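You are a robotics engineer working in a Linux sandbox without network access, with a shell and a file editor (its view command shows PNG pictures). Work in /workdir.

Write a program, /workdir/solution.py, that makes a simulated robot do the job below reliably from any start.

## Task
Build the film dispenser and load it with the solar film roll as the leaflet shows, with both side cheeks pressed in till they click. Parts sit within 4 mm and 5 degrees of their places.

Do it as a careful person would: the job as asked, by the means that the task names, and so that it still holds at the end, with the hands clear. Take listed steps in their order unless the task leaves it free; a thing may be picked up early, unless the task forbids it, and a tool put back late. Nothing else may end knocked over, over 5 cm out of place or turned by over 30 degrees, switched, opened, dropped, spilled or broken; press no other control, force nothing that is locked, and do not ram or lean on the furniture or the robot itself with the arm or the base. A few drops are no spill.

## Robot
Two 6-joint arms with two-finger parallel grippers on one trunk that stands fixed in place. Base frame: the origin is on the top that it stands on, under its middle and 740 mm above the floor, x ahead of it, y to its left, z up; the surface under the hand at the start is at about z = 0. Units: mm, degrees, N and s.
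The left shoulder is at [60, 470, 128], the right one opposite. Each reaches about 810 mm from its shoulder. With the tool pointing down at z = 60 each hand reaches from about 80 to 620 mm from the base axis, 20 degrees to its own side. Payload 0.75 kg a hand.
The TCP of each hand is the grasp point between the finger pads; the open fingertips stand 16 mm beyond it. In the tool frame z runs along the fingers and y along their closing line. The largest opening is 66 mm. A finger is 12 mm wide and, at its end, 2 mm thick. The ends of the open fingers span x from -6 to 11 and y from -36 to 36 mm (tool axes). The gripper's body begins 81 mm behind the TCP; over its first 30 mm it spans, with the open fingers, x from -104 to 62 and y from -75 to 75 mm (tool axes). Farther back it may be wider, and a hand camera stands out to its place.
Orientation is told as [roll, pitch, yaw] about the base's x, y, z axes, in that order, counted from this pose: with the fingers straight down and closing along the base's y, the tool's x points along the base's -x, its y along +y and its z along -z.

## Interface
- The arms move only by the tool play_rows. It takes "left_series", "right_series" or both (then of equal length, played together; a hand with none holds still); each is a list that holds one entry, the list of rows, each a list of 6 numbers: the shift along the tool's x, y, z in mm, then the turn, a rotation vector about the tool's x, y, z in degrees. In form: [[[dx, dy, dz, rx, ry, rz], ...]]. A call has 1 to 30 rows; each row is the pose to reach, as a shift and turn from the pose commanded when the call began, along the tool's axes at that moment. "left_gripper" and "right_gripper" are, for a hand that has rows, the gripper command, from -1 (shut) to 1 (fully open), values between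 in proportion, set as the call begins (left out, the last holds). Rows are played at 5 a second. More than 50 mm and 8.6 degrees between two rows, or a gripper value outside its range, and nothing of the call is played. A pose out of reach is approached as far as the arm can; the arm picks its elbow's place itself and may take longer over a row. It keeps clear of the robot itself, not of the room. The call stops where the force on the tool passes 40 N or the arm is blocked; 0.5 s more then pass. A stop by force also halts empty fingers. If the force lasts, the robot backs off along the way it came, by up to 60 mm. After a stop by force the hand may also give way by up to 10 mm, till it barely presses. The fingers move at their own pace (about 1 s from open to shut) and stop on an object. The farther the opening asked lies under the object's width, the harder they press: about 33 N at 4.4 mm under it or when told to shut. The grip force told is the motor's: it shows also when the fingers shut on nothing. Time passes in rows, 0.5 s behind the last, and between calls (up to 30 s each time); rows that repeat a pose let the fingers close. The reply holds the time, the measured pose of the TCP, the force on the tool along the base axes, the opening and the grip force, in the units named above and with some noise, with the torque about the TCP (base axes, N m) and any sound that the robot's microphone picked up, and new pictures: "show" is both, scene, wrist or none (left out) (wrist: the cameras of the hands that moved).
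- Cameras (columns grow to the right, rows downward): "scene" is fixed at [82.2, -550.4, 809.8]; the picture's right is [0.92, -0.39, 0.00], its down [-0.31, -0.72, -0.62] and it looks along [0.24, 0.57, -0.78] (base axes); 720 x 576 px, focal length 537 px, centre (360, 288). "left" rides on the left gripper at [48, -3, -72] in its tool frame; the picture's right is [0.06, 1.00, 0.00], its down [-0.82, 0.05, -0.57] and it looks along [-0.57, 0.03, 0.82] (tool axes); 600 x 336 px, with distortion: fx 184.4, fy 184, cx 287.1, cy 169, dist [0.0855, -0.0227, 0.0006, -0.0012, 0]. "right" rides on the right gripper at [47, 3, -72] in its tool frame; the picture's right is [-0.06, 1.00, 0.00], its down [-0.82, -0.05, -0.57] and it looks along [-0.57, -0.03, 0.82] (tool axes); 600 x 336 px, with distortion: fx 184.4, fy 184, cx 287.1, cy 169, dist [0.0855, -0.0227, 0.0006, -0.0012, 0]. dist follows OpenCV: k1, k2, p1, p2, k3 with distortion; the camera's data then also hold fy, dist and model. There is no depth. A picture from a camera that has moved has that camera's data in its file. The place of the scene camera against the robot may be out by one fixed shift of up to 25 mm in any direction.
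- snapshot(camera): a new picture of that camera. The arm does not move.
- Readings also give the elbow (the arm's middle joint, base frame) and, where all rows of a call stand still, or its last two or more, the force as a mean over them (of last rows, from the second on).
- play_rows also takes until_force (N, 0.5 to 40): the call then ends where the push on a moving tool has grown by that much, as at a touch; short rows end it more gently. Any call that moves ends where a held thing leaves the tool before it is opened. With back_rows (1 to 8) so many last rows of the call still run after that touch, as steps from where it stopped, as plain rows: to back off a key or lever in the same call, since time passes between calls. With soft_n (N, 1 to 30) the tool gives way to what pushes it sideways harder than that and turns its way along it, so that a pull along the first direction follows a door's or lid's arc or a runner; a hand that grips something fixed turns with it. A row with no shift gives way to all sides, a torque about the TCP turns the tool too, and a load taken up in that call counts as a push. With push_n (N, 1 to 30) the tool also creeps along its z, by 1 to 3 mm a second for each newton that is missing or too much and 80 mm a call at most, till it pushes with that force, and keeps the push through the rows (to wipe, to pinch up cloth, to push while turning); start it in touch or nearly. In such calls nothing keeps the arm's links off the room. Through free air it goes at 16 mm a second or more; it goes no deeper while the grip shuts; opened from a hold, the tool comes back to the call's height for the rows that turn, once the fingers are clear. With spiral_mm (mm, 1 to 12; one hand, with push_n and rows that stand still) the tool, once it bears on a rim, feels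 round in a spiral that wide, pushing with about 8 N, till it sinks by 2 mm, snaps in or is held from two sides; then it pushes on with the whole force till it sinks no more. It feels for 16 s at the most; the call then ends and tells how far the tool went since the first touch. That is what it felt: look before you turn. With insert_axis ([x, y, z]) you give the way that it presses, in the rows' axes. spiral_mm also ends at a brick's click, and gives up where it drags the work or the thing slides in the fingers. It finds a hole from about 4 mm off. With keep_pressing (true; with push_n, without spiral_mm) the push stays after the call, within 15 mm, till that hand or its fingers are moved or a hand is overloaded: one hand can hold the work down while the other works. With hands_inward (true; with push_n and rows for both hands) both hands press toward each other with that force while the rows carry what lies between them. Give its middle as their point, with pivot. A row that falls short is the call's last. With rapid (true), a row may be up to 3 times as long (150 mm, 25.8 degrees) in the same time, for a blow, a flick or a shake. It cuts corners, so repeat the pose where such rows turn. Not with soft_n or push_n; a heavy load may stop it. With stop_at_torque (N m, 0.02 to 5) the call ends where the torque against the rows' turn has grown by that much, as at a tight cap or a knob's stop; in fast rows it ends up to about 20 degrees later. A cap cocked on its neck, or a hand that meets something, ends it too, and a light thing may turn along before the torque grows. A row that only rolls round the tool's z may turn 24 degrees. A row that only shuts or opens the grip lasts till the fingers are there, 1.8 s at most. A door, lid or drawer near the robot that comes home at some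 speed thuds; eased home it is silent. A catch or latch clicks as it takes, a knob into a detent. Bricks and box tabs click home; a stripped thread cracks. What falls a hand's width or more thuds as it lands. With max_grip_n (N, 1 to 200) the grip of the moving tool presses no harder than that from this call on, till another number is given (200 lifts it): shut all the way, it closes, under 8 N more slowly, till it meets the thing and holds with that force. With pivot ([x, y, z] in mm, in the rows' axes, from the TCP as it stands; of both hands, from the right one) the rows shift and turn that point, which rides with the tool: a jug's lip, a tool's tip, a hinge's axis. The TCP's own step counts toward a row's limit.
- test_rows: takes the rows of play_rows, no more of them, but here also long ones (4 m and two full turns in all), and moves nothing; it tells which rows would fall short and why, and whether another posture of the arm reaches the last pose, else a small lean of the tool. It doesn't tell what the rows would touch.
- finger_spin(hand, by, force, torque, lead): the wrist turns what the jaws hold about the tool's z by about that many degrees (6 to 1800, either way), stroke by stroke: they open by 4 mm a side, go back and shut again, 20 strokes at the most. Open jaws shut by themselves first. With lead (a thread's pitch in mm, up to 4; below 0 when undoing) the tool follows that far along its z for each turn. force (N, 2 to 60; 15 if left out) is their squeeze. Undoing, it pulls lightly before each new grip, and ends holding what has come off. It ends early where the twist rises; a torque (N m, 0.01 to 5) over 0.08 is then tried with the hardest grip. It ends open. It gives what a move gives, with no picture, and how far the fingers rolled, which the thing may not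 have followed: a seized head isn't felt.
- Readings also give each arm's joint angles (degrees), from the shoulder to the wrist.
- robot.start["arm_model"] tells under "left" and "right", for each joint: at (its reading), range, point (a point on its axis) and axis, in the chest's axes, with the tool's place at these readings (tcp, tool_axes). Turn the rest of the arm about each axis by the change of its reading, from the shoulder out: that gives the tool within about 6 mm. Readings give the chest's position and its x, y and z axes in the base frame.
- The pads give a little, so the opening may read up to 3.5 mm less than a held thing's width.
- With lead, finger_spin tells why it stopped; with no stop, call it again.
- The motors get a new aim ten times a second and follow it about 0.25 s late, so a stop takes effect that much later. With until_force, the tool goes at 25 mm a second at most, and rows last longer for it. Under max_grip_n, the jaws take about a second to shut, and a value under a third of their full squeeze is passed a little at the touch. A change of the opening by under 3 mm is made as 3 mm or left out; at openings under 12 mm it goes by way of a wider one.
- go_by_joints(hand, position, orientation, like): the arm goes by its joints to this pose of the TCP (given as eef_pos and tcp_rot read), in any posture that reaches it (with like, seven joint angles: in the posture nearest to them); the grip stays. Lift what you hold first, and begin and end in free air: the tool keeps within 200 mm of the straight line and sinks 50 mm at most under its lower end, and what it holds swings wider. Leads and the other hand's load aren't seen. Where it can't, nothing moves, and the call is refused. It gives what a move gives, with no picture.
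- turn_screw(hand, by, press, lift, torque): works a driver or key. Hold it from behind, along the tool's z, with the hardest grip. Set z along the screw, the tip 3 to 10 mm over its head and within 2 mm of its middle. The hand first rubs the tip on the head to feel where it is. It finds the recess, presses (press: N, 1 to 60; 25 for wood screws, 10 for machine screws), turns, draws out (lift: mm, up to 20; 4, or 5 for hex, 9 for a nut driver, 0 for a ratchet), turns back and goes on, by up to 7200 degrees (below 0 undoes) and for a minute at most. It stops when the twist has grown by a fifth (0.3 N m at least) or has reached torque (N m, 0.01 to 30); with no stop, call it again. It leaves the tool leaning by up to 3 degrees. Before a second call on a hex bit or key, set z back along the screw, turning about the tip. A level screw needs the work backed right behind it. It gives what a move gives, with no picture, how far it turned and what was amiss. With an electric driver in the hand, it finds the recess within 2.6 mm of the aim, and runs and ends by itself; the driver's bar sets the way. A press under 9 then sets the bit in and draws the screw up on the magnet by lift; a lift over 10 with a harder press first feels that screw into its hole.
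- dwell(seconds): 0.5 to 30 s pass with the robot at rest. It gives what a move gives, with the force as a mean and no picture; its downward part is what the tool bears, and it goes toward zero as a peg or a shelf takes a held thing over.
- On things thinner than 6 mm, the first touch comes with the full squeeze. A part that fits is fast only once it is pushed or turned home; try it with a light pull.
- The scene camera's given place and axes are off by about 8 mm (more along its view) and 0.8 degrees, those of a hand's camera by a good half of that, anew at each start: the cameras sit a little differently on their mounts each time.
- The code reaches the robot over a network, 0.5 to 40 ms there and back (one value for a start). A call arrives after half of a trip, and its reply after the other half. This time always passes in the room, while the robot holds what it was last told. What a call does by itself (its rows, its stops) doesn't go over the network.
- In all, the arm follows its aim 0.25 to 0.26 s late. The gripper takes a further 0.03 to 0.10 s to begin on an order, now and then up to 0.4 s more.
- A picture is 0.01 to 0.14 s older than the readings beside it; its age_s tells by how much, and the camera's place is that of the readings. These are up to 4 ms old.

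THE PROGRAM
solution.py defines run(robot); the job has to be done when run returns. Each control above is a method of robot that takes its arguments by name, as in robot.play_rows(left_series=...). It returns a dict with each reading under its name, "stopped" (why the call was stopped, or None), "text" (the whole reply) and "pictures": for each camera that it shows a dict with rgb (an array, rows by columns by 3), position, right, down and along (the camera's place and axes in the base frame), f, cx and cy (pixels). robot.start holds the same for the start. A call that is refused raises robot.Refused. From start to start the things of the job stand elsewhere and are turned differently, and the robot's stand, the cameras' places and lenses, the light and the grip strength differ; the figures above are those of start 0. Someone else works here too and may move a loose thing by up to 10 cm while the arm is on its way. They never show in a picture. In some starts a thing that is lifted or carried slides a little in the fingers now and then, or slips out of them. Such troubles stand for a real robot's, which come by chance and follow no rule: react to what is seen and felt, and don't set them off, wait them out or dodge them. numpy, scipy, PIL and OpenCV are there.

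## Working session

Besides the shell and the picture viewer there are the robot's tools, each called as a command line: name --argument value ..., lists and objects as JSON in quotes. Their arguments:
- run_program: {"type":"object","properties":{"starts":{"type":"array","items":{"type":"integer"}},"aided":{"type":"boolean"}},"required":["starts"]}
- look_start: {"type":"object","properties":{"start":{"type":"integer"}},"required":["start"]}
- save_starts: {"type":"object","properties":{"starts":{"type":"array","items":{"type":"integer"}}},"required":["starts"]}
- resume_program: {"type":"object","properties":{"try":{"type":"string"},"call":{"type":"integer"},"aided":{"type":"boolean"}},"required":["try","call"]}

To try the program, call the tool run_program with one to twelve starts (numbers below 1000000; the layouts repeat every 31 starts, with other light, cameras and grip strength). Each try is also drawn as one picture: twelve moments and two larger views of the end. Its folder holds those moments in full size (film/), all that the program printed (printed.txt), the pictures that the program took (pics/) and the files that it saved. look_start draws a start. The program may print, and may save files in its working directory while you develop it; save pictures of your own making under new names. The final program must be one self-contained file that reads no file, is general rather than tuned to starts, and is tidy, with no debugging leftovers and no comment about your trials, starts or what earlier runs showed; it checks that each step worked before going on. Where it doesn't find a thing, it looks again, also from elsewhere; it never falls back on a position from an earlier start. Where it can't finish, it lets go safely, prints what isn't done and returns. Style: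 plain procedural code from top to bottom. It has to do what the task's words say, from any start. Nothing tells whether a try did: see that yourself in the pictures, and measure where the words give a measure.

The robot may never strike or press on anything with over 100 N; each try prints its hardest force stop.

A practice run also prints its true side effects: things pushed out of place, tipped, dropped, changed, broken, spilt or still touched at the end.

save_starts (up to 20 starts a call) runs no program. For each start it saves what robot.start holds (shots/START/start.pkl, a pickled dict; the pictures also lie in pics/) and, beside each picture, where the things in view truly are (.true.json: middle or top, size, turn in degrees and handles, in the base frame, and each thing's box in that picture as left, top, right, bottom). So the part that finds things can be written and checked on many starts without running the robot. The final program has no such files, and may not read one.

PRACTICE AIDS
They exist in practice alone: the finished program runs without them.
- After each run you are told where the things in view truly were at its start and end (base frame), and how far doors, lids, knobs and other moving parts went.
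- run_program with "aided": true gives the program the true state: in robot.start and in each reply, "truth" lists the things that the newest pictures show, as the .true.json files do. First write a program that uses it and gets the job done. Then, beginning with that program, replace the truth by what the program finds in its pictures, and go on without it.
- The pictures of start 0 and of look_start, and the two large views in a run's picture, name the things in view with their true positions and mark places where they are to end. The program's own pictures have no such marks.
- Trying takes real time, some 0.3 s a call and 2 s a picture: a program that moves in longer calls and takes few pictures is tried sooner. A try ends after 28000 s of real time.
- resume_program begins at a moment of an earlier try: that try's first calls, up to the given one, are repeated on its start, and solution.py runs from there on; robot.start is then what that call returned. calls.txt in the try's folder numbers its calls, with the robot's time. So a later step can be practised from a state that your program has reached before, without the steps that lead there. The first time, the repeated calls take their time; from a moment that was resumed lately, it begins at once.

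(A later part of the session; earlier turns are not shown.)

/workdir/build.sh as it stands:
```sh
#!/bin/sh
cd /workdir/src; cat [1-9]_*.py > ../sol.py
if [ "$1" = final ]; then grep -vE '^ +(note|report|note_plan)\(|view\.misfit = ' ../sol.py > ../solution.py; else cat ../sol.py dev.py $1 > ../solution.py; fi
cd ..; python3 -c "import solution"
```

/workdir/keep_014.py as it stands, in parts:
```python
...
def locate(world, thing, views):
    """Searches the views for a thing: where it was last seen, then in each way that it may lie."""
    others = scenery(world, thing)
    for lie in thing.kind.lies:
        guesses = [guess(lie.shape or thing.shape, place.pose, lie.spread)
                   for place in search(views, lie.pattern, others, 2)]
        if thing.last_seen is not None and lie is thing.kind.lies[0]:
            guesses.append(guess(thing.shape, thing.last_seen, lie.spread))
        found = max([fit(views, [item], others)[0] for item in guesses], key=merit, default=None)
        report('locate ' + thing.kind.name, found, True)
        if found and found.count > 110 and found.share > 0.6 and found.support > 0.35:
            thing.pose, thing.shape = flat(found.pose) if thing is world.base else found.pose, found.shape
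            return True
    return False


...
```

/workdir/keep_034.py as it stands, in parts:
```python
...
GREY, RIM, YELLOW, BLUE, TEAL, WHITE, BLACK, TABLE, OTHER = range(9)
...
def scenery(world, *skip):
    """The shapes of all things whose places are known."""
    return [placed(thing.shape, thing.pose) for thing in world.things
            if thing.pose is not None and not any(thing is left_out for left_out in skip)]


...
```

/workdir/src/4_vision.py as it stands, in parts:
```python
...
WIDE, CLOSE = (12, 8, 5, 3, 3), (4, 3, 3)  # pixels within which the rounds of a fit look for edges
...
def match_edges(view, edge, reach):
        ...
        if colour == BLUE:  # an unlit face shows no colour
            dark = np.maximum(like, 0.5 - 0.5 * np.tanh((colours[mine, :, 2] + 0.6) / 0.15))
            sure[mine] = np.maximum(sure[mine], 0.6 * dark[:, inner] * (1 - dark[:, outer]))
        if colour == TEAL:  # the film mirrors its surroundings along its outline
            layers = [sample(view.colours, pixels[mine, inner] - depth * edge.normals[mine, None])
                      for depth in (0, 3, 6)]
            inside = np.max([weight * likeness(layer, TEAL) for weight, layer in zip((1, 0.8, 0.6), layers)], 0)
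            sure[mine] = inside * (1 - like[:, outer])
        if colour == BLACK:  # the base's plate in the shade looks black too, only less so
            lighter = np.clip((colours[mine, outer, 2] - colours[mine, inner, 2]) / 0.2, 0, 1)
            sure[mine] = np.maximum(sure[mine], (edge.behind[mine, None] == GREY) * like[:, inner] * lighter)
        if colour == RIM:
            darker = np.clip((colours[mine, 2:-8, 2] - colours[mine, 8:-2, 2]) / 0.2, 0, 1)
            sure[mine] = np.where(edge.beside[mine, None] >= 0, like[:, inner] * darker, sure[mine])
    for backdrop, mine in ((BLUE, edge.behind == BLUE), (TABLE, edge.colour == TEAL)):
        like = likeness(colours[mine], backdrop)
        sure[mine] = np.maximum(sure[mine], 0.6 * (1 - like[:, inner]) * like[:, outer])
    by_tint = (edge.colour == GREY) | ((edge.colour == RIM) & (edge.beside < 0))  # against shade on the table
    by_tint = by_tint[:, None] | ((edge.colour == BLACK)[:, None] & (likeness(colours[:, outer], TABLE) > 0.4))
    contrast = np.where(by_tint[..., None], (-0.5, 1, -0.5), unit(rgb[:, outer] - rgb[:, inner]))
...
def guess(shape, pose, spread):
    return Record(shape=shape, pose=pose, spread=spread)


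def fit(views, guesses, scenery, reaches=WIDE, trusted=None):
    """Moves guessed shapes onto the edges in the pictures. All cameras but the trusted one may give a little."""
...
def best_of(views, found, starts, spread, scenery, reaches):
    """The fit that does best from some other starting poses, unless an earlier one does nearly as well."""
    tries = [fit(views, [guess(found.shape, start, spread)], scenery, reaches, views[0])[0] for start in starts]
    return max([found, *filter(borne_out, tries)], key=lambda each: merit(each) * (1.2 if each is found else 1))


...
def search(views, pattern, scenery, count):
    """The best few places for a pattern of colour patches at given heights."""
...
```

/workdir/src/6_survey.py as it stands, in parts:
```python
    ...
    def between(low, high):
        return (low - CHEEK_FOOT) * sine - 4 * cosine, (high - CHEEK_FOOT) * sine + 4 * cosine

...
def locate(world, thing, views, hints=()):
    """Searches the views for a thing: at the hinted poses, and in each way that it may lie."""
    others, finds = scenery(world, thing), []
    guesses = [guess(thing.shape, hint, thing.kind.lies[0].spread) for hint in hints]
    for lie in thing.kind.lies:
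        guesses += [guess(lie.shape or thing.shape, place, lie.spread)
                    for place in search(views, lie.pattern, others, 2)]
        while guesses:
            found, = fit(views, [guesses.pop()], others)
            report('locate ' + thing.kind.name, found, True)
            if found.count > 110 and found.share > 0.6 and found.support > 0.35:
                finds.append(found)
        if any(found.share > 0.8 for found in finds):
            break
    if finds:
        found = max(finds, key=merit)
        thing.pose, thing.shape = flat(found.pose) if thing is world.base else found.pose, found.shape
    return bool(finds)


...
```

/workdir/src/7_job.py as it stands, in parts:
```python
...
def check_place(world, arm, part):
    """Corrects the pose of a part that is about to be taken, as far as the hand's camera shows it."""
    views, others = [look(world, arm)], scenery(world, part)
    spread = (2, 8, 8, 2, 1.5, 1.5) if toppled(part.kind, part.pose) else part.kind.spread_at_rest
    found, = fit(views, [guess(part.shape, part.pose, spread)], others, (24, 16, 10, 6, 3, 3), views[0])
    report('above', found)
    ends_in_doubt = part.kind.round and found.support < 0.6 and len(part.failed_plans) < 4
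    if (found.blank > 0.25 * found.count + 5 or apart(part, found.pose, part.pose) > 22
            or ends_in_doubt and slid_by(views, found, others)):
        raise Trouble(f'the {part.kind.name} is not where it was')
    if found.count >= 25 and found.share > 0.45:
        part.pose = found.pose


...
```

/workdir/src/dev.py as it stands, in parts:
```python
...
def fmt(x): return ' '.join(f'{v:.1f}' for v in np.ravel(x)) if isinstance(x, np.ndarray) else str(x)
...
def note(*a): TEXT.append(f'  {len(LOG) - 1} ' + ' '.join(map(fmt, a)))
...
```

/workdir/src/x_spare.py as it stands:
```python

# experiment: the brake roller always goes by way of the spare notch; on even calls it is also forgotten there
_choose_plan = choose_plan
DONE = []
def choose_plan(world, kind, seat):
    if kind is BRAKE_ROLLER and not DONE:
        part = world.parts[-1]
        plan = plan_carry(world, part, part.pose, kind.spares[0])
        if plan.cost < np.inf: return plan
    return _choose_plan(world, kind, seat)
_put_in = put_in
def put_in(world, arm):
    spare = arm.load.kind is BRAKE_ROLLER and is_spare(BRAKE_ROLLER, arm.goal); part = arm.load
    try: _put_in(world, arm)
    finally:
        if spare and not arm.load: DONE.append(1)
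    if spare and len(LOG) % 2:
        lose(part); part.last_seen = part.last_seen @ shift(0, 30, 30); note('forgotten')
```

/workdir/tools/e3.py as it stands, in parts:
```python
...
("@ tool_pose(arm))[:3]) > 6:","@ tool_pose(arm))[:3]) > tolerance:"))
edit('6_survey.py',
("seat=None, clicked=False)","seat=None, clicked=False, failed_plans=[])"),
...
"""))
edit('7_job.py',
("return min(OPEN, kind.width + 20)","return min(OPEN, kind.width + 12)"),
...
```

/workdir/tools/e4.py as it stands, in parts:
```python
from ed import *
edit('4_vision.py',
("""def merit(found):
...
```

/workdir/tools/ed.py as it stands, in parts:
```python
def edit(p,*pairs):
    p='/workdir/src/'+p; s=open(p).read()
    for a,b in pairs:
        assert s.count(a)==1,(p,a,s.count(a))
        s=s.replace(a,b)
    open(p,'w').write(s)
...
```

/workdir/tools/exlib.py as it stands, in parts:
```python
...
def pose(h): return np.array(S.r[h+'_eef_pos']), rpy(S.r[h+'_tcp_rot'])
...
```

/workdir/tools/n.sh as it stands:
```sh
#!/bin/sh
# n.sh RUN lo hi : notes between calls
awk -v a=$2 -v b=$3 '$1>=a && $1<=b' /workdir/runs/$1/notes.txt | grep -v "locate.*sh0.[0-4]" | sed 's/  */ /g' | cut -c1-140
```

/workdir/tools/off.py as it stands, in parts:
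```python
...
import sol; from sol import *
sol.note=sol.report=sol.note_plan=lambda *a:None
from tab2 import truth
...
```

```bash
cd /workdir/tools && grep -n "def locate" -A22 ../src/6_survey.py && grep -n "def check_place" -A16 ../src/7_job.py && cat > e_.py <<'EOF'
from ed import edit, between
edit('4_vision.py',
("""  # the base's plate in the shade looks black too, only less so
            lighter = np.clip((colours[mine, outer, 2] - colours[mine, inner, 2]) / 0.2, 0, 1)
            sure[mine] = np.maximum(sure[mine], (edge.behind[mine, None] == GREY) * like[:, inner] * lighter)
""",
"""  # the base's plate in the shade looks black too, and differs in brightness alone
            differs = np.clip(abs(colours[mine, outer, 2] - colours[mine, inner, 2]) / 0.2, 0, 1)
            sure[mine] = np.maximum(sure[mine], (edge.behind[mine, None] == GREY) * like[:, inner] * differs)
"""))
between('6_survey.py',"    others, finds = scenery(world, thing), []","        if any(found.share > 0.8",
"""    others = scenery(world, thing)
    fits = [fit(views, [guess(thing.shape, hint, thing.kind.lies[0].spread)], others, reaches)[0]
            for hint in hints for reaches in (CLOSE, WIDE)]
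    for lie in thing.kind.lies:
        fits += [fit(views, [guess(lie.shape or thing.shape, place, lie.spread)], others)[0]
                 for place in search(views, lie.pattern, others, 2)]
        finds = [found for found in fits if found.count > 110 and found.share > 0.6 and found.support > 0.35]
""")
edit('6_survey.py',("""            break
    if finds:
""","""            break
    note('locate', thing.kind.name, len(views), *[f'| {fmt(f.pose[:3, 3].round())} n{f.count} sh{f.share:.2f} su{f.support:.2f}' for f in sorted(fits, key=merit)[::-1][:3]])
    if finds:
"""))
edit('7_job.py',("""(24, 16, 10, 6, 3, 3), views[0])
""","""(24, 16, 10, 6, 3, 3), views[0])
    found = best_of(views, found, [part.pose], spread, others, CLOSE)
"""))
EOF
python3 e_.py; sed -i 's/sol.note=sol.report=sol.note_plan=lambda \*a:None/sol.note=sol.report=sol.note_plan=sol.fmt=lambda *a:None/' off.py; sed -i 's/grep -v "locate.\*sh0.\[0-4\]" | //; s/cut -c1-140/cut -c1-190/' n.sh; cd .. && ./build.sh x_spare.py
```

```text
190:def locate(world, thing, views, hints=()):
191-    """Searches the views for a thing: at the hinted poses, and in each way that it may lie."""
192-    others, finds = scenery(world, thing), []
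193-    guesses = [guess(thing.shape, hint, thing.kind.lies[0].spread) for hint in hints]
194-    for lie in thing.kind.lies:
195-        guesses += [guess(lie.shape or thing.shape, place, lie.spread)
196-                    for place in search(views, lie.pattern, others, 2)]
197-        while guesses:
198-            found, = fit(views, [guesses.pop()], others)
199-            report('locate ' + thing.kind.name, found, True)
200-            if found.count > 110 and found.share > 0.6 and found.support > 0.35:
201-                finds.append(found)
202-        if any(found.share > 0.8 for found in finds):
203-            break
204-    if finds:
205-        found = max(finds, key=merit)
206-        thing.pose, thing.shape = flat(found.pose) if thing is world.base else found.pose, found.shape
207-    return bool(finds)
208-
209-
210-def lose(thing):
211-    thing.last_seen, thing.pose = thing.pose, None
212-
113:def check_place(world, arm, part):
114-    """Corrects the pose of a part that is about to be taken, as far as the hand's camera shows it."""
115-    views, others = [look(world, arm)], scenery(world, part)
116-    spread = (2, 8, 8, 2, 1.5, 1.5) if toppled(part.kind, part.pose) else part.kind.spread_at_rest
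117-    found, = fit(views, [guess(part.shape, part.pose, spread)], others, (24, 16, 10, 6, 3, 3), views[0])
118-    report('above', found)
119-    ends_in_doubt = part.kind.round and found.support < 0.6 and len(part.failed_plans) < 4
120-    if (found.blank > 0.25 * found.count + 5 or apart(part, found.pose, part.pose) > 22
121-            or ends_in_doubt and slid_by(views, found, others)):
122-        raise Trouble(f'the {part.kind.name} is not where it was')
123-    if found.count >= 25 and found.share > 0.45:
124-        part.pose = found.pose
125-
126-
127-def take(world, plan):
128-    """Grips a part, checking on the way down that it is still there, and lifts it."""
129-    arm, part, kind = plan.arm, plan.part, plan.part.kind
```

run_program --starts '[226,208,210,201,205,211,225,229]' --aided true

```text
start 226: the program ran to its end; ended at 1019 s after 437 calls; force stops 0; side effects: none; picture: runs/037_start226/film.png
truly, at the start (base frame, mm): dispenser base middle [305.0, -125.0, 12.0], turned 3.0 degrees; carrying roller middle [91.0, 190.0, 11.0], turned -93.0 degrees; guide roller middle [307.0, 3.0, 11.0], turned 179.0 degrees; brake roller middle [368.0, 200.0, 20.0], turned -90.0 degrees; carrying roller middle [551.0, 275.0, 11.0], turned 91.0 degrees; solar film roll middle [245.0, -430.0, 36.0], turned -90.0 degrees; side cheek middle [405.0, -375.0, 69.0], turned -90.0 degrees; side cheek middle [405.0, -445.0, 69.0], turned -90.0 degrees; dispenser leaflet middle [608.0, -101.0, 133.0], turned -86.0 degrees
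truly, at the end (base frame, mm): dispenser base middle [305.0, -125.0, 12.0], turned 3.0 degrees; carrying roller middle [307.0, -145.0, 43.0], turned -177.0 degrees; guide roller middle [309.0, -182.0, 43.0], turned 3.0 degrees; brake roller middle [305.0, -122.0, 111.0], turned -177.0 degrees; carrying roller middle [305.0, -100.0, 43.0], turned -177.0 degrees; solar film roll middle [305.0, -122.0, 73.0], turned -177.0 degrees; side cheek middle [177.0, -128.0, 69.0], turned 3.0 degrees; side cheek middle [432.0, -116.0, 69.0], turned 3.0 degrees; roller wax tub middle [650.0, 430.0, 45.0], turned -72.0 degrees; core plug box middle [660.0, -640.0, 26.0], turned -99.0 degrees
437 The dispenser is built and loaded.
437 calls 438 pictures 125 cpu 163 time 1018.6

start 208: the program ran to its end; ended at 1052 s after 438 calls; force stops 0; side effects: none; picture: runs/037_start208/film.png
truly, at the start (base frame, mm): dispenser base middle [256.0, -196.0, 12.0], turned -174.0 degrees; carrying roller middle [129.0, 153.0, 11.0], turned 99.0 degrees; guide roller middle [313.0, 200.0, 20.0], turned -90.0 degrees; brake roller middle [368.0, 200.0, 20.0], turned -90.0 degrees; carrying roller middle [423.0, 200.0, 20.0], turned -90.0 degrees; solar film roll middle [292.0, -586.0, 27.0], turned 179.0 degrees; side cheek middle [405.0, -375.0, 69.0], turned -90.0 degrees; side cheek middle [405.0, -445.0, 69.0], turned -90.0 degrees; dispenser leaflet middle [606.0, -159.0, 133.0], turned -86.0 degrees
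truly, at the end (base frame, mm): dispenser base middle [256.0, -196.0, 12.0], turned -174.0 degrees; carrying roller middle [260.0, -221.0, 43.0], turned 6.0 degrees; guide roller middle [250.0, -138.0, 43.0], turned 6.0 degrees; brake roller middle [257.0, -199.0, 111.0], turned -174.0 degrees; carrying roller middle [254.0, -176.0, 43.0], turned 6.0 degrees; solar film roll middle [255.0, -198.0, 73.0], turned 6.0 degrees; side cheek middle [129.0, -213.0, 69.0], turned 7.0 degrees; side cheek middle [383.0, -184.0, 69.0], turned 7.0 degrees; roller wax tub middle [650.0, 430.0, 45.0], turned -72.0 degrees; core plug box middle [660.0, -640.0, 26.0], turned -99.0 degrees; dispenser leaflet middle [606.0, -159.0, 133.0], turned -86.0 degrees
438 The dispenser is built and loaded.
438 calls 439 pictures 129 cpu 188 time 1052.3

start 210: the program ran to its end; ended at 1103 s after 468 calls; force stops 0; side effects: none; picture: runs/037_start210/film.png
truly, at the start (base frame, mm): dispenser base middle [402.0, -114.0, 12.0], turned 108.0 degrees; carrying roller middle [308.0, 250.0, 20.0], turned -90.0 degrees; guide roller middle [363.0, 250.0, 20.0], turned -90.0 degrees; brake roller middle [126.0, 146.0, 11.0], turned 110.0 degrees; carrying roller middle [473.0, 250.0, 20.0], turned -90.0 degrees; solar film roll middle [115.0, -302.0, 27.0], turned -19.0 degrees; side cheek middle [455.0, -325.0, 69.0], turned -90.0 degrees; side cheek middle [455.0, -395.0, 69.0], turned -90.0 degrees; dispenser leaflet middle [661.0, -137.0, 133.0], turned -91.0 degrees
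truly, at the end (base frame, mm): dispenser base middle [402.0, -114.0, 12.0], turned 108.0 degrees; carrying roller middle [378.0, -121.0, 43.0], turned -72.0 degrees; guide roller middle [457.0, -97.0, 43.0], turned -72.0 degrees; brake roller middle [400.0, -117.0, 111.0], turned 108.0 degrees; carrying roller middle [421.0, -107.0, 43.0], turned -72.0 degrees; solar film roll middle [400.0, -116.0, 73.0], turned -72.0 degrees; side cheek middle [439.0, -237.0, 69.0], turned -72.0 degrees; side cheek middle [360.0, 7.0, 69.0], turned -72.0 degrees; roller wax tub middle [700.0, 480.0, 45.0], turned -72.0 degrees
158 While fitting the carrying roller: the left hand was stopped: stopped in row 7 (left hand): the held thing left the tool; the commanded pose is now the measured one.
284 While fitting the guide roller: the left hand was stopped: stopped in row 10 (left hand): the held thing left the tool; the commanded pose is now the measured one.
468 The dispenser is built and loaded.
468 calls 469 pictures 133 cpu 186 time 1103.2

start 201: the program ran to its end; ended at 1054 s after 451 calls; force stops 0; side effects: none; picture: runs/037_start201/film.png
truly, at the start (base frame, mm): dispenser base middle [298.0, -184.0, 12.0], turned -7.0 degrees; carrying roller middle [172.0, 144.0, 11.0], turned -78.0 degrees; guide roller middle [313.0, 200.0, 20.0], turned -90.0 degrees; brake roller middle [368.0, 200.0, 20.0], turned -90.0 degrees; carrying roller middle [491.0, 261.0, 11.0], turned -86.0 degrees; solar film roll middle [245.0, -430.0, 36.0], turned -90.0 degrees; side cheek middle [405.0, -375.0, 69.0], turned -90.0 degrees; side cheek middle [405.0, -445.0, 69.0], turned -90.0 degrees; dispenser leaflet middle [612.0, -120.0, 133.0],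 turned -90.0 degrees
truly, at the end (base frame, mm): dispenser base middle [298.0, -184.0, 12.0], turned -7.0 degrees; carrying roller middle [297.0, -204.0, 43.0], turned 173.0 degrees; guide roller middle [291.0, -240.0, 43.0], turned 173.0 degrees; brake roller middle [296.0, -182.0, 111.0], turned 173.0 degrees; carrying roller middle [300.0, -159.0, 43.0], turned -7.0 degrees; solar film roll middle [300.0, -182.0, 73.0], turned 173.0 degrees; side cheek middle [171.0, -166.0, 69.0], turned 173.0 degrees; side cheek middle [425.0, -197.0, 69.0], turned -7.0 degrees; roller wax tub middle [650.0, 430.0, 45.0], turned -72.0 degrees; core plug box middle [660.0, -640.0, 26.0], turned -99.0 degrees
451 The dispenser is built and loaded.
451 calls 452 pictures 130 cpu 185 time 1054.2

start 205: the program ran to its end; ended at 1023 s after 446 calls; force stops 0; side effects: none; picture: runs/037_start205/film.png
truly, at the start (base frame, mm): dispenser base middle [250.0, -70.0, 12.0], turned 4.0 degrees; carrying roller middle [147.0, 229.0, 11.0], turned 110.0 degrees; guide roller middle [313.0, 250.0, 20.0], turned -90.0 degrees; brake roller middle [368.0, 250.0, 20.0], turned -90.0 degrees; carrying roller middle [474.0, 224.0, 11.0], turned 90.0 degrees; solar film roll middle [340.0, -531.0, 27.0], turned 4.0 degrees; side cheek middle [405.0, -325.0, 69.0], turned -90.0 degrees; side cheek middle [405.0, -395.0, 69.0], turned -90.0 degrees; dispenser leaflet middle [616.0, -36.0, 133.0], turned -92.0 degrees
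truly, at the end (base frame, mm): dispenser base middle [250.0, -70.0, 12.0], turned 4.0 degrees; carrying roller middle [248.0, -45.0, 43.0], turned -176.0 degrees; guide roller middle [255.0, -127.0, 43.0], turned -176.0 degrees; brake roller middle [250.0, -67.0, 111.0], turned -176.0 degrees; carrying roller middle [250.0, -90.0, 43.0], turned 4.0 degrees; solar film roll middle [250.0, -68.0, 73.0], turned 4.0 degrees; side cheek middle [377.0, -58.0, 69.0], turned -176.0 degrees; side cheek middle [122.0, -77.0, 69.0], turned 4.0 degrees; roller wax tub middle [650.0, 480.0, 45.0], turned -72.0 degrees; core plug box middle [660.0, -590.0, 26.0], turned -99.0 degrees
294 While fitting the guide roller: the right hand has no clear way.
446 The dispenser is built and loaded.
446 calls 447 pictures 135 cpu 170 time 1022.7

start 211: the program ran to its end; ended at 1091 s after 453 calls; force stops 0; side effects: none; picture: runs/037_start211/film.png
truly, at the start (base frame, mm): dispenser base middle [317.0, -20.0, 12.0], turned -90.0 degrees; carrying roller middle [156.0, 283.0, 16.0], turned -13.0 degrees; guide roller middle [148.0, 79.0, 11.0], turned -71.0 degrees; brake roller middle [368.0, 300.0, 20.0], turned -90.0 degrees; carrying roller middle [462.0, 218.0, 11.0], turned 82.0 degrees; solar film roll middle [152.0, -192.0, 27.0], turned -179.0 degrees; side cheek middle [405.0, -275.0, 69.0], turned -90.0 degrees; side cheek middle [405.0, -345.0, 69.0], turned -90.0 degrees; dispenser leaflet middle [618.0, -22.0, 133.0], turned -87.0 degrees
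truly, at the end (base frame, mm): dispenser base middle [317.0, -20.0, 12.0], turned -90.0 degrees; carrying roller middle [298.0, -21.0, 43.0], turned 90.0 degrees; guide roller middle [260.0, -18.0, 43.0], turned -90.0 degrees; brake roller middle [320.0, -20.0, 111.0], turned 90.0 degrees; carrying roller middle [343.0, -21.0, 43.0], turned -90.0 degrees; solar film roll middle [320.0, -19.0, 73.0], turned -90.0 degrees; side cheek middle [320.0, -148.0, 69.0], turned 90.0 degrees; side cheek middle [320.0, 108.0, 69.0], turned -90.0 degrees; roller wax tub middle [650.0, 530.0, 45.0], turned -72.0 degrees; core plug box middle [660.0, -540.0, 26.0], turned -99.0 degrees
453 The dispenser is built and loaded.
453 calls 454 pictures 128 cpu 185 time 1091.4

start 225: the program ran to its end; ended at 1281 s after 538 calls; force stops 0; side effects: none; picture: runs/037_start225/film.png
truly, at the start (base frame, mm): dispenser base middle [331.0, -12.0, 12.0], turned -93.0 degrees; carrying roller middle [113.0, 101.0, 11.0], turned -93.0 degrees; guide roller middle [313.0, 300.0, 20.0], turned -90.0 degrees; brake roller middle [500.0, 301.0, 17.0], turned 0.0 degrees; carrying roller middle [471.0, 116.0, 11.0], turned 85.0 degrees; solar film roll middle [40.0, -211.0, 27.0], turned -81.0 degrees; side cheek middle [405.0, -275.0, 69.0], turned -90.0 degrees; side cheek middle [405.0, -345.0, 69.0], turned -90.0 degrees; dispenser leaflet middle [621.0, 2.0, 133.0], turned -89.0 degrees; roller wax tub middle [650.0, 530.0, 45.0], turned -72.0 degrees
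truly, at the end (base frame, mm): dispenser base middle [331.0, -12.0, 12.0], turned -93.0 degrees; carrying roller middle [312.0, -10.0, 43.0], turned 87.0 degrees; guide roller middle [275.0, -11.0, 43.0], turned 87.0 degrees; brake roller middle [334.0, -14.0, 111.0], turned -93.0 degrees; carrying roller middle [356.0, -14.0, 43.0], turned -93.0 degrees; solar film roll middle [334.0, -13.0, 74.0], turned -93.0 degrees; side cheek middle [327.0, -140.0, 69.0], turned 87.0 degrees; side cheek middle [341.0, 115.0, 69.0], turned -93.0 degrees; roller wax tub middle [650.0, 530.0, 45.0], turned -72.0 degrees; core plug box middle [660.0, -540.0, 26.0], turned -99.0 degrees
168 While fitting the carrying roller: the carrying roller is not where it was.
242 While fitting the carrying roller: the left hand was stopped: stopped in row 7 (left hand): the held thing left the tool; the commanded pose is now the measured one.
538 The dispenser is built and loaded.
538 calls 539 pictures 148 cpu 209 time 1281.3

start 229: the program ran to its end; ended at 972 s after 409 calls; force stops 0; side effects: none; picture: runs/037_start229/film.png
truly, at the start (base frame, mm): dispenser base middle [260.0, -45.0, 12.0], turned -163.0 degrees; carrying roller middle [108.0, 220.0, 11.0], turned 150.0 degrees; guide roller middle [313.0, 300.0, 20.0], turned -90.0 degrees; brake roller middle [368.0, 300.0, 20.0], turned -90.0 degrees; carrying roller middle [552.0, 391.0, 11.0], turned -90.0 degrees; solar film roll middle [425.0, -446.0, 27.0], turned -6.0 degrees; side cheek middle [405.0, -275.0, 69.0], turned -90.0 degrees; side cheek middle [405.0, -345.0, 69.0], turned -90.0 degrees; dispenser leaflet middle [590.0, 16.0, 133.0], turned -84.0 degrees
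truly, at the end (base frame, mm): dispenser base middle [260.0, -45.0, 12.0], turned -163.0 degrees; carrying roller middle [266.0, -69.0, 43.0], turned 17.0 degrees; guide roller middle [245.0, 10.0, 43.0], turned 17.0 degrees; brake roller middle [261.0, -47.0, 111.0], turned -163.0 degrees; carrying roller middle [256.0, -25.0, 43.0], turned 17.0 degrees; solar film roll middle [261.0, -47.0, 73.0], turned -163.0 degrees; side cheek middle [383.0, -9.0, 69.0], turned -163.0 degrees; side cheek middle [139.0, -85.0, 69.0], turned 17.0 degrees; roller wax tub middle [650.0, 530.0, 45.0], turned -72.0 degrees; core plug box middle [660.0, -540.0, 26.0], turned -99.0 degrees
409 The dispenser is built and loaded.
409 calls 410 pictures 119 cpu 189 time 971.8
```

```bash
cd /workdir && for r in runs/037_*; do echo "$r: $(grep -E 'PLAN brake|forgotten' $r/notes.txt | sed 's/lean.slide.roll//; s/PLAN brake roller//' | tr -s ' \n' ' ')"; grep "locate brake" $r/notes.txt | tail -n +2 | cut -c1-170; done; ./build.sh final; awk 'length>120{print FILENAME": "FNR": "$0}' solution.py; grep -nE "truth|open\(|pickle|note\(|report\(|fmt\(" solution.py; diff keep_034.py solution.py; md5sum solution.py
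```

```text
runs/037_start201:  351 left 21 0 0 0 SPARE 396 forgotten 410 right -976 0 0 -12 
  408 locate brake roller 3 | 301.0 -126.0 46.0 n225 sh0.83 su0.75 | 248.0 -110.0 119.0 n218 sh0.68 su0.42 | 306.0 -104.0 49.0 n152 sh0.52 su0.31
runs/037_start205:  364 left 8 0 0 0 SPARE 404 right -976 0 0 -12 
runs/037_start208:  354 right 95 40 -20 -18 SPARE 400 right -976 0 0 -12 
runs/037_start210:  378 right 22 20 0 0 SPARE 429 right -976 0 0 -12 
runs/037_start211:  348 left 26 25 0 0 SPARE 394 forgotten 409 right -966 10 0 12 
  408 locate brake roller 3 | 379.0 -25.0 43.0 n248 sh0.84 su0.76 | 379.0 -25.0 43.0 n248 sh0.84 su0.76 | 400.0 -27.0 40.0 n162 sh0.50 su0.25
runs/037_start225:  420 left 26 25 0 0 SPARE 493 right -963 15 0 12 
runs/037_start226:  355 left 8 0 0 0 SPARE 396 right -976 0 0 -12 
runs/037_start229:  361 left 8 0 0 0 
493a494,496
>         if colour == BLACK:  # the base's plate in the shade looks black too, and differs in brightness alone
>             differs = np.clip(abs(colours[mine, outer, 2] - colours[mine, inner, 2]) / 0.2, 0, 1)
>             sure[mine] = np.maximum(sure[mine], (edge.behind[mine, None] == GREY) * like[:, inner] * differs)
1097,1098c1100,1102
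<     others, finds = scenery(world, thing), []
<     guesses = [guess(thing.shape, hint, thing.kind.lies[0].spread) for hint in hints]
---
>     others = scenery(world, thing)
>     fits = [fit(views, [guess(thing.shape, hint, thing.kind.lies[0].spread)], others, reaches)[0]
>             for hint in hints for reaches in (CLOSE, WIDE)]
1100,1105c1104,1106
<         guesses += [guess(lie.shape or thing.shape, place, lie.spread)
<                     for place in search(views, lie.pattern, others, 2)]
<         while guesses:
<             found, = fit(views, [guesses.pop()], others)
<             if found.count > 110 and found.share > 0.6 and found.support > 0.35:
<                 finds.append(found)
---
>         fits += [fit(views, [guess(lie.shape or thing.shape, place, lie.spread)], others)[0]
>                  for place in search(views, lie.pattern, others, 2)]
>         finds = [found for found in fits if found.count > 110 and found.share > 0.6 and found.support > 0.35]
1118c1119
< def find_again(world, thing, seat=None):
---
> def find_again(world, thing, seats=()):
1121c1122
<     hints = [] if seat is None else [world.base.pose @ seat]
---
>     hints = [world.base.pose @ seat for seat in seats]
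1188c1189,1190
<     fits = np.flatnonzero((room > 0) & (abs(postures - postures[0]).max((0, 2)) < 60))
---
>     slack = 2.5 if arm.load else 0  # a grip never comes out quite as planned
>     fits = np.flatnonzero((room > -slack) & (abs(postures - postures[0]).max((0, 2)) < 60))
1194c1196
<     costs[gaps < -2] = np.inf
---
>     costs[gaps < -2 - slack] = np.inf
1275a1278
>     found = best_of(views, found, [part.pose], spread, others, CLOSE)
1503c1506
<                     find_again(world, part, seat)
---
>                     find_again(world, part, [seat, *kind.spares] if kind.round else [seat])
0c63199788893ec0be60eb7bd506a90f  solution.py
```

run_program --starts '[231,232,233,234,235,236,237,238,239,240]'

```text
start 231: the program ran to its end; ended at 1034 s after 413 calls; force stops 0; side effects: none; picture: runs/038_start231/film.png
truly, at the start (base frame, mm): dispenser base middle [241.0, -30.0, 12.0], turned 87.0 degrees; carrying roller middle [258.0, 300.0, 20.0], turned -90.0 degrees; guide roller middle [314.0, 398.0, 20.0], turned -93.0 degrees; brake roller middle [368.0, 300.0, 20.0], turned -90.0 degrees; carrying roller middle [523.0, 336.0, 16.0], turned -134.0 degrees; solar film roll middle [172.0, -314.0, 34.0], turned -24.0 degrees; side cheek middle [405.0, -275.0, 69.0], turned -90.0 degrees; side cheek middle [405.0, -345.0, 69.0], turned -90.0 degrees; dispenser leaflet middle [589.0, -16.0, 133.0], turned -84.0 degrees; roller wax tub middle [650.0, 530.0, 45.0], turned -72.0 degrees
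truly, at the end (base frame, mm): dispenser base middle [241.0, -30.0, 12.0], turned 87.0 degrees; carrying roller middle [261.0, -29.0, 43.0], turned 87.0 degrees; guide roller middle [298.0, -32.0, 43.0], turned 87.0 degrees; brake roller middle [238.0, -29.0, 111.0], turned 87.0 degrees; carrying roller middle [216.0, -29.0, 43.0], turned 87.0 degrees; solar film roll middle [239.0, -31.0, 73.0], turned -93.0 degrees; side cheek middle [244.0, 98.0, 69.0], turned -93.0 degrees; side cheek middle [233.0, -158.0, 69.0], turned -93.0 degrees; roller wax tub middle [650.0, 530.0, 45.0], turned -72.0 degrees; core plug box middle [660.0, -540.0, 26.0], turned -99.0 degrees
While fitting the guide roller: the left hand was stopped: stopped in row 6 (left hand): the held thing left the tool; the commanded pose is now the measured one.
The dispenser is built and loaded.

start 232: the program ran to its end; ended at 1462 s after 590 calls; force stops 1, the hardest at 40 N; side effects: none; picture: runs/038_start232/film.png
truly, at the start (base frame, mm): dispenser base middle [298.0, -184.0, 12.0], turned -7.0 degrees; carrying roller middle [172.0, 144.0, 11.0], turned -78.0 degrees; guide roller middle [313.0, 200.0, 20.0], turned -90.0 degrees; brake roller middle [368.0, 200.0, 20.0], turned -90.0 degrees; carrying roller middle [491.0, 260.0, 11.0], turned -86.0 degrees; solar film roll middle [245.0, -430.0, 36.0], turned -90.0 degrees; side cheek middle [405.0, -375.0, 69.0], turned -90.0 degrees; side cheek middle [405.0, -445.0, 69.0], turned -90.0 degrees; dispenser leaflet middle [612.0, -121.0, 133.0], turned -90.0 degrees
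truly, at the end (base frame, mm): dispenser base middle [298.0, -183.0, 12.0], turned -6.0 degrees; carrying roller middle [297.0, -203.0, 43.0], turned 174.0 degrees; guide roller middle [292.0, -236.0, 53.0], turned 176.0 degrees; brake roller middle [300.0, -180.0, 111.0], turned 174.0 degrees; carrying roller middle [302.0, -158.0, 43.0], turned 174.0 degrees; solar film roll middle [298.0, -181.0, 73.0], turned 174.0 degrees; side cheek middle [172.0, -166.0, 69.0], turned 174.0 degrees; side cheek middle [426.0, -195.0, 69.0], turned -7.0 degrees; roller wax tub middle [650.0, 430.0, 45.0], turned -72.0 degrees; core plug box middle [660.0, -640.0, 26.0], turned -99.0 degrees
While fitting the guide roller: the right hand was stopped: stopped in row 9 (right hand): the held thing left the tool; the commanded pose is now the measured one.
While fitting the brake roller: the right hand was stopped: stopped in row 5 (right hand): the force on the tool passed its limit at 40 N (the readings are from after the stop); the commanded pose is now the measured one.
While fitting the brake roller: the right hand was stopped: stopped in row 7 (right hand): the held thing left the tool; the commanded pose is now the measured one.
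While fitting the brake roller: the right hand was stopped: stopped in row 10 (right hand): the held thing left the tool; the commanded pose is now the measured one.
While fitting the brake roller: the right hand was stopped: stopped in row 6 (right hand): the held thing left the tool; the commanded pose is now the measured one.
While fitting the brake roller: the brake roller cannot be made out in the hand.
While fitting the brake roller: the right hand was stopped: stopped in row 8 (right hand): the held thing left the tool; the commanded pose is now the measured one.
The dispenser is built and loaded.

start 233: the program ran to its end; ended at 963 s after 399 calls; force stops 0; side effects: none; picture: runs/038_start233/film.png
truly, at the start (base frame, mm): dispenser base middle [321.0, -77.0, 12.0], turned -76.0 degrees; carrying roller middle [54.0, 219.0, 11.0], turned 78.0 degrees; guide roller middle [313.0, 250.0, 20.0], turned -90.0 degrees; brake roller middle [368.0, 250.0, 20.0], turned -90.0 degrees; carrying roller middle [423.0, 250.0, 20.0], turned -90.0 degrees; solar film roll middle [163.0, -346.0, 33.0], turned -7.0 degrees; side cheek middle [405.0, -325.0, 69.0], turned -90.0 degrees; side cheek middle [405.0, -395.0, 69.0], turned -90.0 degrees; core plug box middle [660.0, -590.0, 26.0], turned -99.0 degrees; dispenser leaflet middle [593.0, -87.0, 133.0], turned -88.0 degrees
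truly, at the end (base frame, mm): dispenser base middle [321.0, -77.0, 12.0], turned -76.0 degrees; carrying roller middle [302.0, -81.0, 43.0], turned 104.0 degrees; guide roller middle [266.0, -90.0, 43.0], turned 104.0 degrees; brake roller middle [323.0, -77.0, 111.0], turned 104.0 degrees; carrying roller middle [346.0, -71.0, 43.0], turned 104.0 degrees; solar film roll middle [324.0, -77.0, 73.0], turned -76.0 degrees; side cheek middle [292.0, 48.0, 69.0], turned -76.0 degrees; side cheek middle [355.0, -200.0, 69.0], turned -76.0 degrees; roller wax tub middle [650.0, 480.0, 45.0], turned -72.0 degrees; core plug box middle [660.0, -590.0, 26.0], turned -99.0 degrees
The dispenser is built and loaded.

start 234: the program ran to its end; ended at 934 s after 381 calls; force stops 0; side effects: none; picture: runs/038_start234/film.png
truly, at the start (base frame, mm): dispenser base middle [269.0, -50.0, 12.0], turned -170.0 degrees; carrying roller middle [308.0, 250.0, 20.0], turned -90.0 degrees; guide roller middle [103.0, 200.0, 11.0], turned 127.0 degrees; brake roller middle [418.0, 250.0, 20.0], turned -90.0 degrees; carrying roller middle [473.0, 250.0, 20.0], turned -90.0 degrees; solar film roll middle [266.0, -350.0, 36.0], turned -5.0 degrees; side cheek middle [455.0, -325.0, 69.0], turned -90.0 degrees; side cheek middle [455.0, -395.0, 69.0], turned -90.0 degrees; dispenser leaflet middle [638.0, -25.0, 133.0], turned -80.0 degrees
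truly, at the end (base frame, mm): dispenser base middle [269.0, -50.0, 12.0], turned -170.0 degrees; carrying roller middle [267.0, -30.0, 43.0], turned 10.0 degrees; guide roller middle [261.0, 6.0, 43.0], turned -170.0 degrees; brake roller middle [271.0, -53.0, 111.0], turned 10.0 degrees; carrying roller middle [274.0, -75.0, 43.0], turned 10.0 degrees; solar film roll middle [270.0, -53.0, 73.0], turned 10.0 degrees; side cheek middle [143.0, -75.0, 69.0], turned 10.0 degrees; side cheek middle [396.0, -30.0, 69.0], turned 10.0 degrees; roller wax tub middle [700.0, 480.0, 45.0], turned -72.0 degrees
The dispenser is built and loaded.

start 235: the program ran to its end; ended at 942 s after 396 calls; force stops 0; side effects: none; picture: runs/038_start235/film.png
truly, at the start (base frame, mm): dispenser base middle [309.0, -24.0, 12.0], turned -176.0 degrees; carrying roller middle [175.0, 220.0, 11.0], turned -118.0 degrees; guide roller middle [363.0, 250.0, 20.0], turned -90.0 degrees; brake roller middle [418.0, 250.0, 20.0], turned -90.0 degrees; carrying roller middle [473.0, 250.0, 20.0], turned -90.0 degrees; solar film roll middle [202.0, -346.0, 33.0], turned 172.0 degrees; side cheek middle [455.0, -325.0, 69.0], turned -90.0 degrees; side cheek middle [455.0, -395.0, 69.0], turned -90.0 degrees; dispenser leaflet middle [630.0, -67.0, 133.0], turned -93.0 degrees
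truly, at the end (base frame, mm): dispenser base middle [309.0, -24.0, 12.0], turned -176.0 degrees; carrying roller middle [308.0, -4.0, 43.0], turned 4.0 degrees; guide roller middle [305.0, 33.0, 43.0], turned 4.0 degrees; brake roller middle [308.0, -26.0, 111.0], turned -176.0 degrees; carrying roller middle [310.0, -50.0, 43.0], turned -176.0 degrees; solar film roll middle [311.0, -27.0, 73.0], turned -176.0 degrees; side cheek middle [182.0, -37.0, 69.0], turned 5.0 degrees; side cheek middle [437.0, -17.0, 69.0], turned -176.0 degrees; roller wax tub middle [700.0, 480.0, 45.0], turned -72.0 degrees
The dispenser is built and loaded.

start 236: the program ran to its end; ended at 1054 s after 464 calls; force stops 0; side effects: none; picture: runs/038_start236/film.png
truly, at the start (base frame, mm): dispenser base middle [250.0, -70.0, 12.0], turned 4.0 degrees; carrying roller middle [147.0, 229.0, 11.0], turned 110.0 degrees; guide roller middle [313.0, 250.0, 20.0], turned -90.0 degrees; brake roller middle [368.0, 250.0, 20.0], turned -90.0 degrees; carrying roller middle [474.0, 224.0, 11.0], turned 90.0 degrees; solar film roll middle [341.0, -531.0, 27.0], turned 4.0 degrees; side cheek middle [405.0, -325.0, 69.0], turned -90.0 degrees; side cheek middle [405.0, -395.0, 69.0], turned -90.0 degrees; dispenser leaflet middle [616.0, -36.0, 133.0], turned -92.0 degrees
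truly, at the end (base frame, mm): dispenser base middle [250.0, -70.0, 12.0], turned 4.0 degrees; carrying roller middle [247.0, -45.0, 43.0], turned -176.0 degrees; guide roller middle [254.0, -127.0, 43.0], turned -176.0 degrees; brake roller middle [248.0, -67.0, 111.0], turned -176.0 degrees; carrying roller middle [249.0, -90.0, 43.0], turned 4.0 degrees; solar film roll middle [249.0, -68.0, 73.0], turned 4.0 degrees; side cheek middle [122.0, -77.0, 69.0], turned -176.0 degrees; side cheek middle [377.0, -58.0, 69.0], turned 4.0 degrees; roller wax tub middle [650.0, 480.0, 45.0], turned -72.0 degrees; core plug box middle [660.0, -590.0, 26.0], turned -99.0 degrees
While fitting the guide roller: the right hand has no clear way.
While fitting the guide roller: the right hand was stopped: stopped in row 16 (right hand): the held thing left the tool; the commanded pose is now the measured one.
The dispenser is built and loaded.

start 237: the program ran to its end; ended at 1140 s after 479 calls; force stops 0; side effects: none; picture: runs/038_start237/film.png
truly, at the start (base frame, mm): dispenser base middle [338.0, -128.0, 12.0], turned -86.0 degrees; carrying roller middle [71.0, 222.0, 11.0], turned 74.0 degrees; guide roller middle [174.0, -164.0, 11.0], turned 94.0 degrees; brake roller middle [368.0, 200.0, 20.0], turned -90.0 degrees; carrying roller middle [423.0, 200.0, 20.0], turned -90.0 degrees; solar film roll middle [245.0, -430.0, 36.0], turned -90.0 degrees; side cheek middle [405.0, -375.0, 69.0], turned -90.0 degrees; side cheek middle [405.0, -445.0, 69.0], turned -90.0 degrees; dispenser leaflet middle [595.0, -57.0, 133.0], turned -83.0 degrees
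truly, at the end (base frame, mm): dispenser base middle [338.0, -128.0, 12.0], turned -86.0 degrees; carrying roller middle [318.0, -128.0, 43.0], turned 94.0 degrees; guide roller middle [281.0, -132.0, 43.0], turned -86.0 degrees; brake roller middle [340.0, -127.0, 111.0], turned -85.0 degrees; carrying roller middle [363.0, -127.0, 43.0], turned -86.0 degrees; solar film roll middle [340.0, -129.0, 73.0], turned 94.0 degrees; side cheek middle [330.0, 0.0, 69.0], turned -85.0 degrees; side cheek middle [350.0, -255.0, 69.0], turned -86.0 degrees; roller wax tub middle [650.0, 430.0, 45.0], turned -72.0 degrees; core plug box middle [660.0, -640.0, 26.0], turned -99.0 degrees
While fitting the brake roller: something is in the way of the left hand.
While fitting the brake roller: something is in the way of the left hand.
The dispenser is built and loaded.

start 238: the program ran to its end; ended at 982 s after 419 calls; force stops 0; side effects: none; picture: runs/038_start238/film.png
truly, at the start (base frame, mm): dispenser base middle [255.0, -68.0, 12.0], turned 11.0 degrees; carrying roller middle [120.0, 231.0, 11.0], turned -91.0 degrees; guide roller middle [487.0, 142.0, 11.0], turned -92.0 degrees; brake roller middle [368.0, 300.0, 20.0], turned -90.0 degrees; carrying roller middle [423.0, 300.0, 20.0], turned -90.0 degrees; solar film roll middle [151.0, -294.0, 33.0], turned -41.0 degrees; side cheek middle [405.0, -275.0, 69.0], turned -90.0 degrees; side cheek middle [405.0, -345.0, 69.0], turned -90.0 degrees; dispenser leaflet middle [614.0, -36.0, 133.0], turned -91.0 degrees
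truly, at the end (base frame, mm): dispenser base middle [255.0, -68.0, 12.0], turned 11.0 degrees; carrying roller middle [251.0, -43.0, 43.0], turned 11.0 degrees; guide roller middle [266.0, -124.0, 43.0], turned -169.0 degrees; brake roller middle [256.0, -66.0, 111.0], turned -169.0 degrees; carrying roller middle [260.0, -87.0, 43.0], turned -169.0 degrees; solar film roll middle [255.0, -65.0, 73.0], turned -169.0 degrees; side cheek middle [128.0, -89.0, 69.0], turned -169.0 degrees; side cheek middle [380.0, -42.0, 69.0], turned -169.0 degrees; roller wax tub middle [650.0, 530.0, 45.0], turned -72.0 degrees; core plug box middle [660.0, -540.0, 26.0], turned -99.0 degrees
While fitting the guide roller: the right hand has no clear way.
The dispenser is built and loaded.

start 239: the program ran to its end; ended at 995 s after 417 calls; force stops 0; side effects: none; picture: runs/038_start239/film.png
truly, at the start (base frame, mm): dispenser base middle [256.0, -196.0, 12.0], turned -174.0 degrees; carrying roller middle [129.0, 153.0, 11.0], turned 99.0 degrees; guide roller middle [313.0, 200.0, 20.0], turned -90.0 degrees; brake roller middle [368.0, 200.0, 20.0], turned -90.0 degrees; carrying roller middle [423.0, 200.0, 20.0], turned -90.0 degrees; solar film roll middle [292.0, -586.0, 27.0], turned 179.0 degrees; side cheek middle [405.0, -375.0, 69.0], turned -90.0 degrees; side cheek middle [405.0, -445.0, 69.0], turned -90.0 degrees; dispenser leaflet middle [606.0, -159.0, 133.0], turned -86.0 degrees
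truly, at the end (base frame, mm): dispenser base middle [256.0, -196.0, 12.0], turned -174.0 degrees; carrying roller middle [260.0, -221.0, 43.0], turned 6.0 degrees; guide roller middle [250.0, -139.0, 43.0], turned 6.0 degrees; brake roller middle [255.0, -198.0, 111.0], turned -173.0 degrees; carrying roller middle [255.0, -176.0, 43.0], turned 6.0 degrees; solar film roll middle [256.0, -198.0, 73.0], turned 6.0 degrees; side cheek middle [129.0, -213.0, 69.0], turned 6.0 degrees; side cheek middle [383.0, -184.0, 69.0], turned -173.0 degrees; roller wax tub middle [650.0, 430.0, 45.0], turned -72.0 degrees; core plug box middle [660.0, -640.0, 26.0], turned -99.0 degrees; dispenser leaflet middle [606.0, -159.0, 133.0], turned -86.0 degrees
The dispenser is built and loaded.

start 240: the program ran to its end; ended at 1064 s after 443 calls; force stops 0; side effects: none; picture: runs/038_start240/film.png
truly, at the start (base frame, mm): dispenser base middle [308.0, 116.0, 12.0], turned -85.0 degrees; carrying roller middle [12.0, 200.0, 11.0], turned -40.0 degrees; guide roller middle [263.0, 450.0, 20.0], turned -90.0 degrees; brake roller middle [318.0, 450.0, 20.0], turned -90.0 degrees; carrying roller middle [487.0, 508.0, 11.0], turned 95.0 degrees; solar film roll middle [195.0, -180.0, 36.0], turned -90.0 degrees; side cheek middle [355.0, -125.0, 69.0], turned -90.0 degrees; side cheek middle [355.0, -195.0, 69.0], turned -90.0 degrees; core plug box middle [610.0, -390.0, 26.0], turned -99.0 degrees; roller wax tub middle [600.0, 680.0, 45.0], turned -72.0 degrees; dispenser leaflet middle [557.0, 139.0, 133.0], turned -91.0 degrees
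truly, at the end (base frame, mm): dispenser base middle [308.0, 116.0, 12.0], turned -85.0 degrees; carrying roller middle [333.0, 116.0, 43.0], turned 95.0 degrees; guide roller middle [251.0, 111.0, 43.0], turned 95.0 degrees; brake roller middle [311.0, 117.0, 111.0], turned 96.0 degrees; carrying roller middle [288.0, 114.0, 43.0], turned -85.0 degrees; solar film roll middle [311.0, 116.0, 73.0], turned -85.0 degrees; side cheek middle [299.0, 243.0, 69.0], turned -85.0 degrees; side cheek middle [322.0, -12.0, 69.0], turned 95.0 degrees; core plug box middle [610.0, -390.0, 26.0], turned -99.0 degrees; roller wax tub middle [600.0, 680.0, 45.0], turned -72.0 degrees; dispenser leaflet middle [557.0, 139.0, 133.0], turned -91.0 degrees
While fitting the guide roller: the left hand was stopped: stopped in row 8 (left hand): the held thing left the tool; the commanded pose is now the measured one.
While fitting the guide roller: the left hand was stopped: stopped in row 5 (left hand): the held thing left the tool; the commanded pose is now the measured one.
The dispenser is built and loaded.
```

```bash
cd /workdir && cp solution.py keep_038.py; ls runs/038_start232/pics | grep png | sed 's/.png//; s/_left/L/; s/_right/R/' | tr '\n' ' ' | cut -c 330-; echo; grep -v "play_rows$" runs/038_start232/calls.txt | cut -c1-200
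```

```text
 248L 251L 254L 261R 262L 263R 268L 269R 275L 276R 281L 282R 291L 292R 301R 305R 308R 318L 321L 325L 331R 335R 339R 346L 347R 348L 353R 354L 360R 361L 366R 367L 376R 377L 384R 388R 391R 398L 399R 400L 406R 407L 409R 410L 413R 414L 425R 426L 436R 442R 445R 458R 461R 465R 472R 476R 479R 489R 493R 495R 498R 501R 504R 508L 511L 513L 515L 518L 523R 527R 530R 540R 543R 546R 552R 556R 560R 568L 569R 570L 577L 578R 579L 584R 586L 594R 596R 599R 604R 609R 612R 618L 619R 620L 625R 626L 629R 630L 639R 640L 
```

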